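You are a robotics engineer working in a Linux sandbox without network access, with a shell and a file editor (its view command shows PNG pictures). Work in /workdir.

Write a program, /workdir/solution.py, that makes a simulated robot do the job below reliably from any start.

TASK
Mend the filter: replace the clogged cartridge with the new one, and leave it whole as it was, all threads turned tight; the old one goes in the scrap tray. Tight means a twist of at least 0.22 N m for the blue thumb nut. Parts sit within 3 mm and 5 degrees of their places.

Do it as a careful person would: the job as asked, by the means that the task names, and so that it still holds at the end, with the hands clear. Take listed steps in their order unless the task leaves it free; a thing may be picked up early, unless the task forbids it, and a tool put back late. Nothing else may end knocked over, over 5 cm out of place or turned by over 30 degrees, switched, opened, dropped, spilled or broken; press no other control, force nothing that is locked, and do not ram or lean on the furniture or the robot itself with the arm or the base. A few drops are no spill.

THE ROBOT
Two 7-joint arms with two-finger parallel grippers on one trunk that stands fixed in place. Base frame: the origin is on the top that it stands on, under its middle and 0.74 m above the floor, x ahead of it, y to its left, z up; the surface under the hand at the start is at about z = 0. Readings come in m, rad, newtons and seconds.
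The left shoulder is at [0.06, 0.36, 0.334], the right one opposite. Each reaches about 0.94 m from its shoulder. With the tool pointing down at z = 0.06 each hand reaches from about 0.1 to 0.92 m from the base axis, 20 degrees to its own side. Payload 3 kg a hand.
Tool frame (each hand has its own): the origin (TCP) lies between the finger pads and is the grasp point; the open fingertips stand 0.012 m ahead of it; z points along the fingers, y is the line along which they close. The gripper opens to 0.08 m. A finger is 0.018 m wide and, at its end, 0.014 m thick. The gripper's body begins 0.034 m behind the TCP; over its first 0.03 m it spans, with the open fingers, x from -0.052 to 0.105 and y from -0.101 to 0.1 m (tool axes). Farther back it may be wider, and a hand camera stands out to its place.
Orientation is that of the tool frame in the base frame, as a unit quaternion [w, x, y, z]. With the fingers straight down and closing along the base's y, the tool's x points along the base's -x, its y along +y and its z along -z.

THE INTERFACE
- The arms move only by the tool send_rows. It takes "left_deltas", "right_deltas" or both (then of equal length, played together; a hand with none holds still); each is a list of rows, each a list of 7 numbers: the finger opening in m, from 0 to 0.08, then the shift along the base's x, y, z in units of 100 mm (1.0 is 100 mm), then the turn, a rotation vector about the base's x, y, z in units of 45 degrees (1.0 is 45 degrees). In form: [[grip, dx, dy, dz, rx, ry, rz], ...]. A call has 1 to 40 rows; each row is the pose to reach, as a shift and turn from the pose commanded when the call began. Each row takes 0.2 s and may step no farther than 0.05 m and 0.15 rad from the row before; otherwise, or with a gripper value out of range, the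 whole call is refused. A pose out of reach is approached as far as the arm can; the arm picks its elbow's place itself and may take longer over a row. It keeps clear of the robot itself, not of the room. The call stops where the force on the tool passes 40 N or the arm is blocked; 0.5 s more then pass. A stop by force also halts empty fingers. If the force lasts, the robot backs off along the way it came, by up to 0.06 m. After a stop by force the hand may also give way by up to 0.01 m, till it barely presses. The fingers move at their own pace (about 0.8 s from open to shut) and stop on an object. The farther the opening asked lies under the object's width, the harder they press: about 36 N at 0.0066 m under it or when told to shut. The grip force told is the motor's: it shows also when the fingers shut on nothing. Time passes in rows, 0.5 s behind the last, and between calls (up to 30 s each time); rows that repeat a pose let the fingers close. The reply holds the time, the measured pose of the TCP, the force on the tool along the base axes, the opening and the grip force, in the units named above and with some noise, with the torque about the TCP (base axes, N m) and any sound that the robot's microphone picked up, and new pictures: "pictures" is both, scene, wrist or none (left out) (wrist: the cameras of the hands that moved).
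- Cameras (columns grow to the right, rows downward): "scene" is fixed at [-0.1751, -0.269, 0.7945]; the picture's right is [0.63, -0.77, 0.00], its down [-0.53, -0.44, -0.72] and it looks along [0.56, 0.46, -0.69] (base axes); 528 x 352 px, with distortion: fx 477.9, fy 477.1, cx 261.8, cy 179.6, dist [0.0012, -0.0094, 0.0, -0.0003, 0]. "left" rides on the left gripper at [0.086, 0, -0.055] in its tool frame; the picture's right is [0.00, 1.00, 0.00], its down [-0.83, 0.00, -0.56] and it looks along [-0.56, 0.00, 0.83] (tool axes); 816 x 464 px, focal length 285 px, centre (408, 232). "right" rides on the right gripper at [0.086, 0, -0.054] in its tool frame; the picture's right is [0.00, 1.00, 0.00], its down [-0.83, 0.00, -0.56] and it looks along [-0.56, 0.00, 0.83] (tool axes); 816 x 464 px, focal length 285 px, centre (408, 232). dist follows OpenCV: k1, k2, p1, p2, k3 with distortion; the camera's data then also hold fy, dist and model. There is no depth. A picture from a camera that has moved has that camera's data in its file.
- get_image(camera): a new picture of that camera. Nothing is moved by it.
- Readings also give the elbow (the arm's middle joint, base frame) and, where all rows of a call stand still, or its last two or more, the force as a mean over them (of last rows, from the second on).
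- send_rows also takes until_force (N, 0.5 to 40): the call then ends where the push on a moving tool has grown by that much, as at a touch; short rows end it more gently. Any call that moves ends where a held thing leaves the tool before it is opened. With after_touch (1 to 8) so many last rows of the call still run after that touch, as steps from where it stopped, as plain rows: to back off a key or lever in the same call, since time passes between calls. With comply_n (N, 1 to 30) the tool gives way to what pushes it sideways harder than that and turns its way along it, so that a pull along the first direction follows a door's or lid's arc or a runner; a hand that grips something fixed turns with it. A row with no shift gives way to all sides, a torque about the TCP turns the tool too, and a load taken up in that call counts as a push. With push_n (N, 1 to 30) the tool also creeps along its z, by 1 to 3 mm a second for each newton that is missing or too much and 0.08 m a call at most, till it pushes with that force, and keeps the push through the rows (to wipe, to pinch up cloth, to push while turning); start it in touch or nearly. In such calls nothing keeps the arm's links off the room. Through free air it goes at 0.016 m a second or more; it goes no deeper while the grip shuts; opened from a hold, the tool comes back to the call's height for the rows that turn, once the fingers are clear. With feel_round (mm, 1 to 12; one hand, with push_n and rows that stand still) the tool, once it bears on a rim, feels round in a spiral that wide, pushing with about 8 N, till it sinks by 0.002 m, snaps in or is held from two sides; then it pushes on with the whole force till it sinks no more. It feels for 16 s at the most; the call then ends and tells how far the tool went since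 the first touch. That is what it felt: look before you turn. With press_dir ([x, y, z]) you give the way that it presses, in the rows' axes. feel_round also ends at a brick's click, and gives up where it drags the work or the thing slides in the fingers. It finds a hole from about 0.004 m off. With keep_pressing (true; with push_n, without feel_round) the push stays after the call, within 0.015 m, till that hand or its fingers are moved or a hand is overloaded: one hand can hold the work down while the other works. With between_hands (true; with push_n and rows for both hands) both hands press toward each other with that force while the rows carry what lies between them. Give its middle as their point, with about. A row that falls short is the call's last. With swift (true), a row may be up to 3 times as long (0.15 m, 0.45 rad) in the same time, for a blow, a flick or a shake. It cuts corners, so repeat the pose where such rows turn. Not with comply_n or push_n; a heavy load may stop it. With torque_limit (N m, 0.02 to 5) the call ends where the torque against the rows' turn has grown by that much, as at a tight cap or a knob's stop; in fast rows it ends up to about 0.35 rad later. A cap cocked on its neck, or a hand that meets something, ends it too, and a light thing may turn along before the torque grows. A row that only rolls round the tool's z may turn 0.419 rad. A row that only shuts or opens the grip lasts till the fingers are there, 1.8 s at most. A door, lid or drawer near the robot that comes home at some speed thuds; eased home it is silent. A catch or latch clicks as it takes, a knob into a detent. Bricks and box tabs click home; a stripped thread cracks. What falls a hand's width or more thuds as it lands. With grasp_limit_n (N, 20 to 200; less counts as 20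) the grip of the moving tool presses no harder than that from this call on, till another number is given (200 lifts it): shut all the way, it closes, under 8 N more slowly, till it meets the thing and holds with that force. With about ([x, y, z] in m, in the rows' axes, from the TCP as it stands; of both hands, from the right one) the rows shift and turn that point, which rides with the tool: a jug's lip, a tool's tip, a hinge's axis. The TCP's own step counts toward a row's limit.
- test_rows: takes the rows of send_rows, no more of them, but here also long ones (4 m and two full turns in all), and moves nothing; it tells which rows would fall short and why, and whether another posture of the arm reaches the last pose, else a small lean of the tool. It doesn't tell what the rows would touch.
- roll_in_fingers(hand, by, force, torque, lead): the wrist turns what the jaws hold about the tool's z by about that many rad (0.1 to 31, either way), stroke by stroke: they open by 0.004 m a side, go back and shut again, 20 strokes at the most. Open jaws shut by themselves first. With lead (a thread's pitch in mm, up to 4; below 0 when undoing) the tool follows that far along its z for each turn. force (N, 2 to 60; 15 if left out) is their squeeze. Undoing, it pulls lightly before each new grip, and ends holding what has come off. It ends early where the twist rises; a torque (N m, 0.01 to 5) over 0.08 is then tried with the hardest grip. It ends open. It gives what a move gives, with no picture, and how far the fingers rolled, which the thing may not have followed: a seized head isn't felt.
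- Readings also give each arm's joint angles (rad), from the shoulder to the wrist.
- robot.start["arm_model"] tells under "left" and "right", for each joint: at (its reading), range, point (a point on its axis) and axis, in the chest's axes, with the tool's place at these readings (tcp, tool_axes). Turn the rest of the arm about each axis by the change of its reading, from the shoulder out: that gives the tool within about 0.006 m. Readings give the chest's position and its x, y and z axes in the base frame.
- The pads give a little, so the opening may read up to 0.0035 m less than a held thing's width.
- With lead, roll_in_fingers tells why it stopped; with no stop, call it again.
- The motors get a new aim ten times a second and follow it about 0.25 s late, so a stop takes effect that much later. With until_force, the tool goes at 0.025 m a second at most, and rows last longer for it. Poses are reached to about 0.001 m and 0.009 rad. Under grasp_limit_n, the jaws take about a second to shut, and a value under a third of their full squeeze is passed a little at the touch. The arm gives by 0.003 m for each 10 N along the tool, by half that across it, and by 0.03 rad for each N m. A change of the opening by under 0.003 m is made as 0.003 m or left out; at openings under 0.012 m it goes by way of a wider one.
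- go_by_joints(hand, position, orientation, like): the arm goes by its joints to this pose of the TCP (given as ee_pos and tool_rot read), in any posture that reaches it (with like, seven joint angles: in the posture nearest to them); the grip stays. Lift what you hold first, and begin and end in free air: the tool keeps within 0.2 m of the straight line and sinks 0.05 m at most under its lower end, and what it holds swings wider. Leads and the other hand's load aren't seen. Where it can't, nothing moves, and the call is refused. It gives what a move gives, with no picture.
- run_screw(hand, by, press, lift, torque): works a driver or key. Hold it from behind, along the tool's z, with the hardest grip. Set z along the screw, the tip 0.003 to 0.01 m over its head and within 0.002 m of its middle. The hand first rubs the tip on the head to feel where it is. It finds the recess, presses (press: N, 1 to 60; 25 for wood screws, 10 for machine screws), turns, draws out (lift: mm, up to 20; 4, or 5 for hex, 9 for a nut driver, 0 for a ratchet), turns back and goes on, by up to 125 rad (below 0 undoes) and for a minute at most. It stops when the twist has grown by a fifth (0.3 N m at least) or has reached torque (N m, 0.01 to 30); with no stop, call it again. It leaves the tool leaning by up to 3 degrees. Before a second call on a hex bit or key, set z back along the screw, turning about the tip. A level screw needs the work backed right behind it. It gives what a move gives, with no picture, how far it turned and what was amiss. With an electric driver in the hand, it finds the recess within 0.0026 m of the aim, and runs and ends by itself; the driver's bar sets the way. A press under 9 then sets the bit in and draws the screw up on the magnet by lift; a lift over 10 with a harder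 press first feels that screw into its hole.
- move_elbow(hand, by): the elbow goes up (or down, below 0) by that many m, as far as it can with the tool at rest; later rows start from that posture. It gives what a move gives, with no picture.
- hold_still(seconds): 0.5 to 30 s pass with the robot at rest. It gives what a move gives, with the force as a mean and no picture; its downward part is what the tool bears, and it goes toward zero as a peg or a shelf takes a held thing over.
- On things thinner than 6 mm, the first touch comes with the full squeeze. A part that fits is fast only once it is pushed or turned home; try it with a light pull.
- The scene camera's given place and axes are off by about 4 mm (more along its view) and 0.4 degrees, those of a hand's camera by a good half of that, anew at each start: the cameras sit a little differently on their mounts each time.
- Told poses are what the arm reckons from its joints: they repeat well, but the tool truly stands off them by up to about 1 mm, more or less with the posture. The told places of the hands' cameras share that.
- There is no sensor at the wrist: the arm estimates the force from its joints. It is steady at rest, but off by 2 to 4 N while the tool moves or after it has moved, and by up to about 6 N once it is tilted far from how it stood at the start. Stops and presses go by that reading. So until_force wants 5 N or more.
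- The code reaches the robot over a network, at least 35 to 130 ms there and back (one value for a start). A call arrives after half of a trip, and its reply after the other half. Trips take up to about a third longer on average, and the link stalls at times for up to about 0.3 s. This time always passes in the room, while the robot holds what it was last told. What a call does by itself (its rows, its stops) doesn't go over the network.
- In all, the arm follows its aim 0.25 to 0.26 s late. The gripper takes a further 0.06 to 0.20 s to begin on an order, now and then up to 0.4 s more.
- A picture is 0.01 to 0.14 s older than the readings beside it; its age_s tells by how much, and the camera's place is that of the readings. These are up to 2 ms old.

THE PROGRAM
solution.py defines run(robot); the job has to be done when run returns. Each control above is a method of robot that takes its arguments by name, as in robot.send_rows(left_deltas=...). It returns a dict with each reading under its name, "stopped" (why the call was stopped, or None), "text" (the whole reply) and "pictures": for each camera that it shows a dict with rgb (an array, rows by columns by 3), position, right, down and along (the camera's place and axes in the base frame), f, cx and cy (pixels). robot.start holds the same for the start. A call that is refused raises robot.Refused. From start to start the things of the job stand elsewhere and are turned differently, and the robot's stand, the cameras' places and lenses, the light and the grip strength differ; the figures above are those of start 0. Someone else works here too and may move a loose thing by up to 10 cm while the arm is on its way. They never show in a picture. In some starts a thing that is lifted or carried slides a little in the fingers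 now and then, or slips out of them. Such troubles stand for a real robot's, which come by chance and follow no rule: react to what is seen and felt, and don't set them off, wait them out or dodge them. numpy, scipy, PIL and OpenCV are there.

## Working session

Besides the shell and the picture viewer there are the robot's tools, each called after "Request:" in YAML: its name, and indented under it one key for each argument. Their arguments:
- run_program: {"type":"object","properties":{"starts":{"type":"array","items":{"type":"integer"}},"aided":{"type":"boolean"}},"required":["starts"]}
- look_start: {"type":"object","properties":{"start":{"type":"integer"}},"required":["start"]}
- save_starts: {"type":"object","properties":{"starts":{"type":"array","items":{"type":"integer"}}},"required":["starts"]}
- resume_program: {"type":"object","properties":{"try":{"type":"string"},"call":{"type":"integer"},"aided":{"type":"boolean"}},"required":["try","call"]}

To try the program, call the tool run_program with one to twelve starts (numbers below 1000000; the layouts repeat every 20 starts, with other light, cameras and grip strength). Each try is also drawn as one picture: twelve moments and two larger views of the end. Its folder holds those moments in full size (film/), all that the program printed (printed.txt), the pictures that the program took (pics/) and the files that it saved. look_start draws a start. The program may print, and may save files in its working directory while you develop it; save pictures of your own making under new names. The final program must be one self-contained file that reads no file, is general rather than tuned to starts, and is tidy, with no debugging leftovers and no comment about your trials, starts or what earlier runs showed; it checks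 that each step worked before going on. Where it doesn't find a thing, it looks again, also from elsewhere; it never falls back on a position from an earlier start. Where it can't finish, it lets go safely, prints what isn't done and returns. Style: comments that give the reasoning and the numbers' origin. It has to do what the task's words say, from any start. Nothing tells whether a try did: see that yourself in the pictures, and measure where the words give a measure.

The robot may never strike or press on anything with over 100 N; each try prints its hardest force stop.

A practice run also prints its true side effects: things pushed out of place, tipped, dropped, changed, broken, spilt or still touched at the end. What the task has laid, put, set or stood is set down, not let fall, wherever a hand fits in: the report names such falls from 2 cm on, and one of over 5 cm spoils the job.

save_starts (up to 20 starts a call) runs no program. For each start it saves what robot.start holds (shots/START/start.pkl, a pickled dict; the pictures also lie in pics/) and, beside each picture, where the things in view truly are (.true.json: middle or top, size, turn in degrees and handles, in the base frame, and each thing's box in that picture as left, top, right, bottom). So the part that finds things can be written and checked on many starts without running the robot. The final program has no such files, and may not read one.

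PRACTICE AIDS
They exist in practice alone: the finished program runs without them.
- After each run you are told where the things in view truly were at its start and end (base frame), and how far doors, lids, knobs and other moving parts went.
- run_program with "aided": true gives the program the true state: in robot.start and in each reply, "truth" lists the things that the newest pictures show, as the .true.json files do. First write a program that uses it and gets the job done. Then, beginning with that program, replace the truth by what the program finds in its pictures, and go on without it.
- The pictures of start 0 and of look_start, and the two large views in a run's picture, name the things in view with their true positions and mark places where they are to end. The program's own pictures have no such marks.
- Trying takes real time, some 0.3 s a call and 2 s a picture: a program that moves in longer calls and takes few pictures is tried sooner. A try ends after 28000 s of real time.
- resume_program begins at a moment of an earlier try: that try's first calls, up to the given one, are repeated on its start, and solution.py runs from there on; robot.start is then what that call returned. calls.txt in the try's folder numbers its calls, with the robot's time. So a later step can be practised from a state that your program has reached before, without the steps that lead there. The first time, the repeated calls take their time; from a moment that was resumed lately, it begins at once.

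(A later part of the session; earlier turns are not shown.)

```bash
cd /workdir; ls runs; cat runs/008*/printed.txt | grep -v -e '^go' | sed -E 's/ r=\[[^]]*\]//; s/ T=\[[^]]*\]//; s/; the commanded pose.*//; s/q4=[^ ]* q7=[^ ]*//; s/the force on the tool changed by as much as was asked/touch/' | cut -c1-300
```

```text
002_start0
003_start0
004_start8
005_start2
006_start2
007_start1
008_start1
jaw        t=188.4 real=234 p=[ 0.3542 -0.1972  0.0918] e=[ 0.2 -0.2  0.3] F=[ 0.3  0.  -0.2] w=0.0394 gf=32.0 
   TRUTH new cartridge ([0.354, -0.197, 0.232], -169.0, 0, [0.193, 0.271])
   TRUTH new cartridge ([0.399, 0.077, 0.231], -169.0, 0, [0.192, 0.27])
enter      t=195.9 real=244 p=[0.4006 0.076  0.2446] e=[ 0.1  0.  -0.4] F=[ 0.5 -1.7 -1.3] w=0.0394 gf=31.8 
down[1.5 0. ] t=201.1 real=251 p=[0.4009 0.0759 0.1416] e=[ 0.4 -0.1  3.1] F=[ 0.2 -0.1  0.8] w=0.0394 gf=31.9  stopped in row 22 (right hand): touch
   TRUTH new cartridge ([0.4, 0.076, 0.098], -169.0, 1, [0.059, 0.137])
   TRUTH filter head ([0.399, 0.076, 0.092], -120.0, 0, [0.009, 0.174])
enter      t=205.5 real=257 p=[0.3986 0.0736 0.2452] e=[-0.4  0.6  0.2] F=[ 1.1 -0.8  0.6] w=0.0394 gf=32.1 
down[ 0. -3.] t=210.2 real=263 p=[0.3987 0.0735 0.1552] e=[-0.3  0.5 16.7] F=[0.  0.5 1. ] w=0.0394 gf=32.0  stopped in row 21 (right hand): touch
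   TRUTH new cartridge ([0.398, 0.074, 0.112], -168.0, 1, [0.073, 0.152])
   TRUTH filter head ([0.399, 0.076, 0.092], -120.0, 0, [0.009, 0.174])
enter      t=214.5 real=269 p=[0.4033 0.0758 0.2454] e=[-0.2 -0.2  0.4] F=[ 1.1 -1.9  0.6] w=0.0392 gf=31.8 
down[4.5 0. ] t=219.1 real=277 p=[0.4035 0.0758 0.1548] e=[ 0.  -0.2 16.3] F=[-0.1  0.7 -0.2] w=0.0392 gf=31.4  stopped in row 21 (right hand): touch
   TRUTH new cartridge ([0.403, 0.076, 0.112], -168.0, 1, [0.073, 0.151])
   TRUTH filter head ([0.399, 0.076, 0.092], -120.0, 0, [0.009, 0.174])
enter      t=223.4 real=282 p=[0.3987 0.0753 0.2448] e=[-0.3 -0.7 -0.2] F=[-0.1 -2.5 -1.1] w=0.0392 gf=31.9 
down[0. 0.] t=228.6 real=290 p=[0.3985 0.076  0.1411] e=[-0.5  0.   2.6] F=[ 1.1 -1.2  0.6] w=0.039 gf=30.7  stopped in row 22 (right hand): touch
   TRUTH new cartridge ([0.398, 0.076, 0.098], -167.0, 0, [0.059, 0.137])
   TRUTH filter head ([0.399, 0.076, 0.092], -120.0, 0, [0.009, 0.174])
jaw        t=229.6 real=292 p=[0.3985 0.076  0.141 ] e=[ 0.   0.  -0.1] F=[ 1.4 -1.3  0.3] w=0.055 gf=0.1 
   TRUTH new cartridge ([0.398, 0.076, 0.098], -167.0, 0, [0.059, 0.137])
jaw        t=238.2 real=301 p=[0.2616 0.1552 0.0227] e=[ 0.2 -0.3 -0.1] F=[ 0.6 -1.  -1.2] w=0.0366 gf=31.8 
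   TRUTH pressure plate ([0.261, 0.155, 0.202], -120.0, 0, [0.196, 0.208])
   TRUTH pressure plate ([0.399, 0.076, 0.202], -120.0, 0, [0.196, 0.208])
enter      t=244.7 real=310 p=[0.4007 0.0764 0.1867] e=[ 0.7  0.4 11.7] F=[ 1.8 -0.4 -0.7] w=0.0366 gf=32.2  stopped in row 4 (right hand): touch
down[1. 0.] t=246.5 real=313 p=[0.4004 0.0757 0.1676] e=[ 0.4 -0.3 20.1] F=[-0.8 -2.1 -1. ] w=0.0366 gf=31.7  stopped in row 6 (right hand): touch
   TRUTH pressure plate ([0.4, 0.076, 0.16], -120.0, 1, [0.154, 0.166])
   TRUTH filter head ([0.399, 0.076, 0.092], -120.0, 0, [0.009, 0.174])
enter      t=249.9 real=318 p=[0.3989 0.0744 0.1874] e=[-0.1  0.4 12.4] F=[0.6 1.5 0.1] w=0.0365 gf=31.8  stopped in row 4 (right hand): touch
down[ 0. -2.] t=251.4 real=322 p=[0.3989 0.0752 0.1728] e=[-0.1  1.2 25.3] F=[-0.9  3.9 -0.1] w=0.0365 gf=31.1  stopped in row 5 (right hand): touch
   TRUTH pressure plate ([0.399, 0.075, 0.165], -120.0, 1, [0.159, 0.172])
   TRUTH filter head ([0.399, 0.076, 0.092], -120.0, 0, [0.009, 0.174])
enter      t=254.7 real=328 p=[0.3961 0.075  0.1874] e=[ 0.1 -1.  12.4] F=[ 0.9 -1.7  0.5] w=0.0365 gf=32.0  stopped in row 3 (right hand): touch
down[-3.  0.] t=255.8 real=330 p=[0.3965 0.0753 0.1873] e=[ 0.5 -0.7 39.8] F=[ 1.6 -0.3  1.1] w=0.0365 gf=31.1  stopped in row 2 (right hand): touch
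   TRUTH pressure plate ([0.396, 0.076, 0.18], -120.0, 0, [0.174, 0.186])
   TRUTH filter head ([0.399, 0.076, 0.092], -120.0, 0, [0.009, 0.174])
enter      t=259.0 real=334 p=[0.3991 0.0752 0.1743] e=[ 0.1 -0.8 -0.7] F=[ 0.7  0.  -0.6] w=0.0365 gf=31.6 
down[0. 0.] t=260.3 real=337 p=[0.399  0.0755 0.1668] e=[ 0.  -0.5 19.3] F=[ 1.   0.  -0.7] w=0.0365 gf=31.5  stopped in row 4 (right hand): touch
   TRUTH pressure plate ([0.399, 0.076, 0.16], -121.0, 0, [0.154, 0.166])
   TRUTH filter head ([0.399, 0.076, 0.092], -120.0, 0, [0.009, 0.174])
jaw        t=261.5 real=339 p=[0.3983 0.0747 0.1668] e=[-0.7 -0.8  0. ] F=[ 1.2 -0.3 -1.4] w=0.0555 gf=0.0 
   TRUTH pressure plate ([0.399, 0.077, 0.143], -120.0, 0, [0.137, 0.149])
jaw        t=269.8 real=349 p=[ 0.4001 -0.1002  0.0963] e=[-0.2 -0.3  0.3] F=[0.1 0.2 0. ] w=0.0571 gf=32.0 
   TRUTH filter dome ([0.4, -0.1, 0.237], -120.0, 0, [0.189, 0.286])
   TRUTH filter dome ([0.399, 0.076, 0.236], -120.0, 0, [0.188, 0.285])
enter      t=276.1 real=358 p=[0.3997 0.0756 0.2499] e=[-0.3 -0.4 -0.1] F=[-0.5  0.6 -0.6] w=0.0571 gf=31.4 
down[1. 0.] t=281.2 real=366 p=[0.3996 0.0758 0.1489] e=[-0.4 -0.2  5.9] F=[ 0.2 -1.8 -0.3] w=0.0571 gf=32.0  stopped in row 22 (right hand): touch
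   TRUTH filter dome ([0.4, 0.076, 0.111], -120.0, 0, [0.062, 0.159])
   TRUTH filter head ([0.399, 0.076, 0.092], -120.0, 0, [0.009, 0.174])
enter      t=285.7 real=372 p=[0.3989 0.0739 0.25  ] e=[-0.1 -0.1  0. ] F=[-0.4 -1.5  1.6] w=0.0571 gf=31.9 
down[ 0. -2.] t=290.8 real=381 p=[0.3992 0.0752 0.1486] e=[0.2 1.2 5.6] F=[-0.5  2.5  0.4] w=0.0571 gf=31.9  stopped in row 22 (right hand): touch
   TRUTH filter dome ([0.399, 0.075, 0.111], -120.0, 0, [0.062, 0.159])
   TRUTH filter head ([0.399, 0.076, 0.092], -120.0, 0, [0.009, 0.174])
enter      t=295.3 real=388 p=[0.3959 0.0749 0.2504] e=[-0.1 -1.1  0.4] F=[ 0.7 -0.5  0. ] w=0.0571 gf=32.1 
down[-3.  0.] t=299.6 real=394 p=[0.3957 0.0755 0.1687] e=[-0.3 -0.5 25.7] F=[ 0.4 -1.9  0.4] w=0.0571 gf=32.0  stopped in row 19 (right hand): touch
   TRUTH filter dome ([0.396, 0.076, 0.131], -120.0, 0, [0.082, 0.179])
   TRUTH filter head ([0.399, 0.076, 0.092], -120.0, 0, [0.009, 0.174])
enter      t=303.9 real=399 p=[0.3995 0.0753 0.2497] e=[ 0.5 -0.7 -0.3] F=[ 1.1 -0.9 -1.2] w=0.0571 gf=31.6 
down[0. 0.] t=309.0 real=406 p=[0.3994 0.0756 0.1485] e=[ 0.4 -0.4  5.5] F=[ 1.5 -1.5  0.9] w=0.0571 gf=31.4  stopped in row 22 (right hand): touch
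   TRUTH filter dome ([0.4, 0.076, 0.111], -120.0, 0, [0.062, 0.159])
   TRUTH filter head ([0.399, 0.076, 0.092], -120.0, 0, [0.009, 0.174])
jaw        t=310.2 real=409 p=[0.3993 0.0755 0.1484] e=[-0.1 -0.1 -0.1] F=[ 1.2 -1.7  0.4] w=0.08 gf=0.0 
   TRUTH filter dome ([0.399, 0.076, 0.11], -120.0, 1, [0.061, 0.16])
jaw        t=319.1 real=418 p=[ 0.2769 -0.0458  0.0224] e=[-0.5 -0.6 -0.4] F=[ 0.3 -1.2  0.3] w=0.035 gf=32.0 
   TRUTH blue thumb nut ([0.277, -0.045, 0.205], -83.0, 0, [0.197, 0.213])
   TRUTH blue thumb nut ([0.399, 0.076, 0.204], -83.0, 0, [0.196, 0.212])
down[1. 0.] t=326.2 real=429 p=[0.3987 0.0758 0.177 ] e=[-1.3 -0.2  5. ] F=[-1.9 -0.1  0.8] w=0.035 gf=31.7  stopped in row 7 (right hand): touch
   TRUTH blue thumb nut ([0.399, 0.076, 0.171], -83.0, 0, [0.163, 0.179])
   TRUTH filter head ([0.399, 0.076, 0.092], -120.0, 0, [0.009, 0.174])
down[ 0. -2.] t=329.6 real=435 p=[0.3996 0.0739 0.1868] e=[ 0.6 -0.1 14.8] F=[ 1.8 -0.6 -0.9] w=0.035 gf=31.9  stopped in row 4 (right hand): touch
   TRUTH blue thumb nut ([0.4, 0.074, 0.181], -83.0, 5, [0.171, 0.191])
   TRUTH filter head ([0.399, 0.074, 0.092], -119.0, 0, [0.009, 0.174])
down[-3.  0.] t=332.9 real=439 p=[0.3964 0.0756 0.1877] e=[ 0.4 -0.4 15.7] F=[ 1.3 -1.   0.7] w=0.035 gf=31.5  stopped in row 4 (right hand): touch
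   TRUTH blue thumb nut ([0.397, 0.076, 0.182], -83.0, 5, [0.172, 0.193])
   TRUTH filter head ([0.399, 0.074, 0.092], -119.0, 0, [0.009, 0.174])
down[0. 0.] t=336.2 real=444 p=[0.3994 0.0758 0.1871] e=[ 0.4 -0.2 15.1] F=[-1.6 -1.6  1. ] w=0.035 gf=32.1  stopped in row 4 (right hand): touch
   TRUTH blue thumb nut ([0.4, 0.076, 0.182], -83.0, 5, [0.171, 0.192])
   TRUTH filter head ([0.399, 0.074, 0.092], -119.0, 0, [0.009, 0.174])
```

```bash
cd /workdir; ls; ls dev runs; cat dev/common.py dev/lib1.py
```

```text
dev
pics
runs
shots
solution.py
start0
dev:
a.png
b.png
common.py
e1.py
e2.py
e3.py
e4.py
e5.py
e6.py
e7.py
lib0.py
lib1.py
m_left.png
m_right.png
m_scene.png

runs:
002_start0
003_start0
004_start8
005_start2
006_start2
007_start1
008_start1
import json,pickle,numpy as np
def truth(s):
    T={}
    for c in ['scene','left','right']:
        j=json.load(open(f'/workdir/shots/{s}/pics/000_{c}.true.json'))
        for t in j['things']:
            if 'centre' in t: T[t['name']]=t
    return T
def start(s): return pickle.load(open(f'/workdir/shots/{s}/start.pkl','rb'))
import glob,os
from PIL import Image, ImageDraw
def montage(ims,cols,out,scale=1):
    ims=[Image.fromarray(i) if isinstance(i,np.ndarray) else i for i in ims]
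    w=int(max(i.size[0] for i in ims)*scale); h=int(max(i.size[1] for i in ims)*scale)
    rows=(len(ims)+cols-1)//cols
    M=Image.new('RGB',(w*cols,h*rows))
    for k,i in enumerate(ims): M.paste(i.resize((int(i.size[0]*scale),int(i.size[1]*scale)),Image.LANCZOS),((k%cols)*w,(k//cols)*h))
    M.save(out)
def shots(run,pat='*'):
    return [dict(pickle.load(open(f,'rb')),name=os.path.basename(f)) for f in sorted(glob.glob(f'/workdir/runs/{run}*/shot_{pat}.pkl'))]
def label(rgb,t):
    im=Image.fromarray(np.ascontiguousarray(rgb)); ImageDraw.Draw(im).text((3,3),t,fill=(255,255,0)); return im
def ray(pic,u,v):
    return np.array(pic['along'])+np.array(pic['right'])*(u-pic['cx'])/pic['f']+np.array(pic['down'])*(v-pic['cy'])/pic['f']
def onz(pic,u,v,z):
    d=ray(pic,u,v); p=np.array(pic['position']); return p+d*(z-p[2])/d[2]
def proj(pic,P):
    d=np.asarray(P,float)-np.array(pic['position']); w=d@np.array(pic['along'])
    return np.stack([pic['cx']+pic['f']*(d@np.array(pic['right']))/w,pic['cy']+pic['f']*(d@np.array(pic['down']))/w],-1)
import cv2
def ortho(pic,z,x0,x1,y0,y1,res):
    xs=np.arange(x1,x0,-res); ys=np.arange(y1,y0,-res)
    X,Y=np.meshgrid(xs,ys,indexing='ij'); P=np.stack([X,Y,np.full_like(X,z)],-1)
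    uv=proj(pic,P).astype(np.float32); w=(P-pic['position'])@pic['along']; uv[w<=0]=-10
    return cv2.remap(pic['rgb'],uv[...,0]-.5,uv[...,1]-.5,cv2.INTER_LINEAR)
import numpy as np, pickle, json, time
from scipy.spatial.transform import Rotation as Rot

def quat_R(q): return Rot.from_quat([q[1],q[2],q[3],q[0]]).as_matrix()
DOWN=np.diag([-1.,1.,-1.])
def Rz(a): return Rot.from_euler('z',a,degrees=True).as_matrix()
def ori(yaw=0,tilt=0):
    return Rz(yaw)@Rot.from_euler('y',tilt,degrees=True).as_matrix()@DOWN
T0=time.time()
class Rig:
    def __init__(s,robot):
        s.robot=robot; s.r=dict(robot.start); s.n=0
    def take(s,r):
        s.r.update(r); return r
    def shot(s,cam,tag=''):
        r=s.robot.get_image(camera=cam); s.r.update({k:v for k,v in r.items() if k!='pictures'})
        pic=r['pictures'][cam]; s.n+=1
        pickle.dump({'pic':pic,'r':{k:v for k,v in s.r.items() if k not in('pictures','arm_model')},'cam':cam},open(f'shot_{s.n:03d}_{cam}_{tag}.pkl','wb'))
        return pic
    def truth(s,name):
        for x in s.r['truth']:
            if x['name']==name and 'centre' in x: return x
    def tell(s,*names):
        for n in names:
            t=s.truth(n)
            print('   TRUTH',n,None if t is None else (t['centre'],t['yaw'],t['tilt'],t['foot_top_z']))
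class Arm:
    def __init__(s,g,h):
        s.g=g; s.h=h; s.sync(); s.grip=0.0 if s.get('grasp_force')>5 else min(.08,s.get('gripper_width'))
    def get(s,k): return s.g.r[s.h+'_'+k]
    p=property(lambda s:np.array(s.get('ee_pos'),float))
    R=property(lambda s:quat_R(s.get('tool_rot')))
    F=property(lambda s:np.array(s.get('contact_force'),float))
    q=property(lambda s:np.array(s.get('joint angles'),float))
    def sync(s): s.cp=s.p; s.cR=s.R
    def note(s,tag,r):
        ex=[l for l in r['text'].split('\n') if not l.startswith(('left_','right_','chest','t:','stops so far','left joints','right joints'))]
        print(f"{tag:10s} t={s.g.r['t']:.1f} real={time.time()-T0:.0f} p={s.p} e={np.round((s.p-s.cp)*1000,1)} r={np.round(np.degrees(Rot.from_matrix(s.R@s.cR.T).as_rotvec()),1)} F={s.F} T={s.get('torque')} w={s.get('gripper_width')} gf={s.get('grasp_force')} q4={s.q[3]} q7={s.q[6]}",*ex)
    def play(s,steps,tag='',**kw):
        rows=[[float(g),*map(float,np.array(d)/.1),*map(float,np.array(rv)/(np.pi/4))] for g,d,rv in steps]
        kw.setdefault('pictures','none')
        r=s.g.take(s.g.robot.send_rows(**{s.h+'_deltas':rows},**kw))
        s.grip=steps[-1][0]
        s.cp=s.cp+np.array(steps[-1][1]); s.cR=Rot.from_rotvec(steps[-1][2]).as_matrix()@s.cR
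        s.note(tag,r)
        if r['stopped'] or 'push_n' in kw or 'comply_n' in kw: s.sync()
        return r
    def by(s,d=(0,0,0),rv=(0,0,0),grip=None,step=.03,astep=.12,hold=0,tag='by',**kw):
        g=s.grip if grip is None else grip
        d=np.array(d,float); rv=np.array(rv,float)
        n=int(min(40-hold,max(1,np.ceil(np.linalg.norm(d)/step-1e-6),np.ceil(np.linalg.norm(rv)/astep-1e-6))))
        return s.play([(g,d*min(k,n)/n,rv*min(k,n)/n) for k in range(1,n+1+hold)],tag,**kw)
    def go(s,p=None,R=None,tag='go',**kw):
        p=s.cp if p is None else np.array(p,float); R=s.cR if R is None else R
        return s.by(p-s.cp,Rot.from_matrix(R@s.cR.T).as_rotvec(),tag=tag,**kw)
    def fine(s,p,R=None,tol=.0003,**kw):
        p=np.array(p,float); R=s.cR if R is None else R
        s.go(p,R,hold=2,**kw)
        for k in range(3):
            if np.linalg.norm(s.p-p)<tol: break
            s.cp=s.p; s.go(p,R,hold=2,tag='fine')
    def roll(s,a,dz=0,astep=.41,tag='roll',**kw):
        return s.by([0,0,dz],-s.cR[:,2]*a,astep=astep,tag=tag,**kw)
    def jaw(s,w,hold=0,**kw): return s.by(grip=w,hold=hold,tag='jaw',**kw)
    def still(s,t=.5):
        r=s.g.take(s.g.robot.hold_still(seconds=t)); s.note('still',r)
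```

```bash
cd /workdir; cat dev/e6.py; echo ------; cat dev/e7.py
```

```text
NUT,DOME,PLATE,OLD,NEW,HEAD='blue thumb nut','filter dome','pressure plate','clogged cartridge','new cartridge','filter head'
def yaw_of(R): return np.degrees(np.arctan2(-R[1,0],-R[0,0]))
def boxdist(p,yaw,o,x0,x1,hy):
    a=np.radians(yaw); d=np.asarray(o)-p
    u=-(d[0]*np.cos(a)+d[1]*np.sin(a)); v=-d[0]*np.sin(a)+d[1]*np.cos(a)
    return np.hypot(max(x0-u,u-x1,0),max(abs(v)-hy,0))
def spot(g,obst,tcpz,r,near):
    B=g.board; a=np.radians(B['yaw']+90); ex=np.array([np.cos(a),np.sin(a)]); ey=np.array([-ex[1],ex[0]])
    best=None
    for u in np.arange(-.135+r+.015,.135-r-.014,.01):
        for v in np.arange(-.31+r+.015,.31-r-.014,.01):
            p=np.array(B['centre'][:2])+u*ex+v*ey
            rr=np.hypot(p[0]-.06,p[1]+.36)
            if not .34<rr<.68: continue
            for yaw in (-45,-20,0,20,45,70,90):
                m=1
                for o,ro,h in obst:
                    m=min(m,np.hypot(*(p-o))-ro-r, boxdist(p,yaw,o,-.012,.012,.056)-ro+.01)
                    if h>tcpz+.025: m=min(m,boxdist(p,yaw,o,-.06,.11,.105)-ro)
                far=u+max(.06*np.cos(np.radians(yaw)),0)+.105*abs(np.sin(np.radians(yaw)))
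                m=min(m,.135+.025+.7*(tcpz+.03)-far)
                sc=min(m,.035)-.03*np.hypot(*(p-near))-.00005*abs(yaw)
                if best is None or sc>best[0]: best=(sc,p,yaw,m)
    print('spot',best); return best[1],best[2]
def run(robot):
    g=Rig(robot); L=Arm(g,'left'); A=Arm(g,'right')
    for a in (L,A): a.go([a.p[0],a.p[1],0.32])
    L.go([0.44,0.36,0.32]); L.go([0.36,0.68,0.32])
    A.go([.40,.05,.33],ori(0)); g.shot('right','survey')
    c=np.array(g.truth(NUT)['centre']); yaw=g.truth(NUT)['yaw']
    g.board=g.truth('filter board'); tray=np.array(g.truth('scrap tray')['centre'][:2]); new=np.array(g.truth(NEW)['centre'][:2])
    h=c[:2]
    obst=[(h,.093,.022),(h,.075,.07),(h,.035,.174),(tray,.085,.039),(new,.021,.087)]
    pn,yn=spot(g,obst,.023,.018,h); obst.append((pn,.018,.025))
    pp,yp=spot(g,obst,.022,.019,h); obst.append((pp,.019,.022))
    A.go([*h,0.30]); g.shot('right','above')
    A.go([*h,0.21],hold=2); g.shot('right','cal')
    a=A.q[6]-1.75
    A.roll(-np.radians(30)); g.shot('right','cal')
    A.roll((A.q[6]-1.75),hold=2); g.shot('right','cal')
    for k in range(3): A.roll(np.radians(90),hold=2); g.shot('right','cal')
    A.roll(-np.radians(270))
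    A.go([*h,0.170],grip=.05,step=.015,hold=2)
    S=np.radians(300)
    for k in range(9):
        A.jaw(0.0); A.roll(S,dz=.00104)
        if k>=7:
            A.by([0,0,.003],tag='pull',hold=1)
            if A.F[2]>-5: break
            A.by([0,0,-.003],tag='back')
        A.jaw(.046); A.roll(-S)
    A.by([0,0,.03],step=.008); g.shot('right','nut_lifted'); g.tell(NUT,HEAD)
    A.roll(np.radians(((yn-yaw_of(A.cR))%360)-360))
    def put(name,p,yaw,z,tag):
        A.go([*p,A.cp[2]],ori(yaw)); g.tell(name)
        A.go([*p,z+.012],hold=1); g.shot('right',tag+'_over'); g.tell(name)
        A.by([0,0,-.018],step=.003,until_force=6,tag='touch'); g.tell(name)
        A.jaw(.08 if name==DOME else .06); g.shot('right',tag+'_down')
        A.by([0,0,.05],grip=None); g.shot('right',tag+'_left'); g.tell(name)
        A.go([*p,.23],grip=.08); g.shot('right',tag+'_high')
    put(NUT,pn,yn,.023,'nut')
    # dome
    def dome_spot():
        ob=list(obst)
        for p,y in ((pp,yp),):
            a=np.radians(y)
            for u in np.linspace(-.04,.09,5):
                for v in np.linspace(-.085,.085,6):
                    ob.append((p+np.array([-u*np.cos(a)-v*np.sin(a),-u*np.sin(a)+v*np.cos(a)]),.005,0))
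        return spot(g,ob,.095,.029,h)
    pd,yd=dome_spot()
    A.go([*h,.23],ori(yd),hold=2); g.shot('right','dome_on')
    A.go([*h,.19],hold=2); g.shot('right','dome_on')
    A.go([*h,.146],step=.015,hold=2); g.shot('right','dome_at')
    A.jaw(0.); g.shot('right','dome_grip')
    for k in range(3): A.by([0,0,.004],step=.002,tag='lift')
    A.go([*h,.275],step=.015); g.shot('right','dome_lifted'); g.tell(DOME,PLATE,HEAD)
    put(DOME,pd,yd,.096,'dome')
    A.go([*h,.23],ori(yp),hold=2); g.shot('right','plate_on')
    A.go([*h,.19],hold=2); g.shot('right','plate_on')
    A.go([*h,.1505],step=.015,hold=2,grip=.06); g.shot('right','plate_at')
    A.jaw(0.); g.shot('right','plate_grip')
    for k in range(2): A.by([0,0,.004],step=.002,tag='lift')
    A.go([*h,.21],step=.015); g.shot('right','plate_lifted'); g.tell(PLATE,OLD,HEAD)
    put(PLATE,pp,yp,.0225,'plate')
    A.go([*h,.23],ori(0),hold=2); g.shot('right','old_on')
    A.go([*h,.19],hold=2); g.shot('right','old_on')
    A.go([*h,.147],step=.015,hold=2,grip=.065); g.shot('right','old_at')
    A.by([0,0,-.02],step=.002,until_force=6,tag='palm')
    A.by([0,0,.002],hold=1)
    zg=A.p[2]
    A.jaw(0.); g.shot('right','old_grip')
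    for k in range(3): A.by([0,0,.004],step=.002,tag='lift')
    A.go([*h,.275],step=.015); g.shot('right','old_lifted'); g.tell(OLD,HEAD)
    put(OLD,tray,0,zg-.046,'old')
    A.go([*h,.23],ori(0),hold=2); g.shot('right','bare')
    A.go([*h,.19],hold=2); g.shot('right','bare')
    A.go([*h,.21],ori(60),hold=2); g.shot('right','bare')
    A.go([*h,.28],ori(0),hold=2); g.shot('right','bare')
    print('STATE',dict(h=list(h),pn=list(pn),yn=yn,pp=list(pp),yp=yp,pd=list(pd),yd=yd,zg=zg))
------
NUT,DOME,PLATE,OLD,NEW,HEAD='blue thumb nut','filter dome','pressure plate','clogged cartridge','new cartridge','filter head'
def yaw_of(R): return np.degrees(np.arctan2(-R[1,0],-R[0,0]))
def run(robot):
    g=Rig(robot); A=Arm(g,'right')
    h=np.array([.399,.076])
    def pick(name,p,yaw,z,w,zup,tag):
        A.go([*p,.23],ori(yaw),hold=1); g.shot('right',tag+'_pre')
        A.go([*p,z+.04],hold=2,grip=w); g.shot('right',tag+'_pre')
        A.go([*p,z],step=.015,hold=2); g.shot('right',tag+'_at')
        A.jaw(0.); g.shot('right',tag+'_grip')
        A.go([*p,zup]); g.tell(name)
        A.go([*h,zup],hold=1); g.shot('right',tag+'_held'); g.tell(name)
    def probe(name,zup,zin,zseat,offs,tag):
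        for o in offs:
            o=np.array(o)/1000
            A.go([*(h+o),zup],hold=2)
            if zup-zin>.03:
                A.go([*(h+o),zup-.02],step=.005,until_force=6,tag='enter')
            A.go([*(h+o),zseat-.003],step=.005,until_force=8,tag='down%s'%(o*1000)); g.tell(name,HEAD)
            if np.any(o): A.go([*A.p[:2],zup],step=.02)
        g.shot('right',tag+'_seated')
        A.jaw(.08 if name==DOME else .055); g.tell(name)
        A.go([*h,.20],hold=1); g.shot('right',tag+'_done')
    pick(NEW,[.354,-.197],0,.0915,.07,.275,'new')
    probe(NEW,.265,.15,.1415,[(1.5,0),(0,-3),(4.5,0),(0,0)],'new')
    pick(PLATE,[.2614,.1555],-20,.0228,.06,.21,'plate')
    probe(PLATE,.195,.15,.1505,[(1,0),(0,-2),(-3,0),(0,0)],'plate')
    pick(DOME,[.4003,-.0999],0,.096,.08,.275,'dome')
    probe(DOME,.270,.15,.146,[(1,0),(0,-2),(-3,0),(0,0)],'dome')
    pick(NUT,[.2774,-.0452],45,.0228,.06,.21,'nut')
    for o in [(1,0),(0,-2),(-3,0),(0,0)]:
        o=np.array(o)/1000
        A.go([*(h+o),.193],hold=2)
        A.go([*(h+o),.172],step=.003,until_force=6,tag='down%s'%(o*1000)); g.tell(NUT,HEAD)
        if np.any(o): A.go([*A.p[:2],.193],step=.02)
    g.shot('right','nut_on')
```

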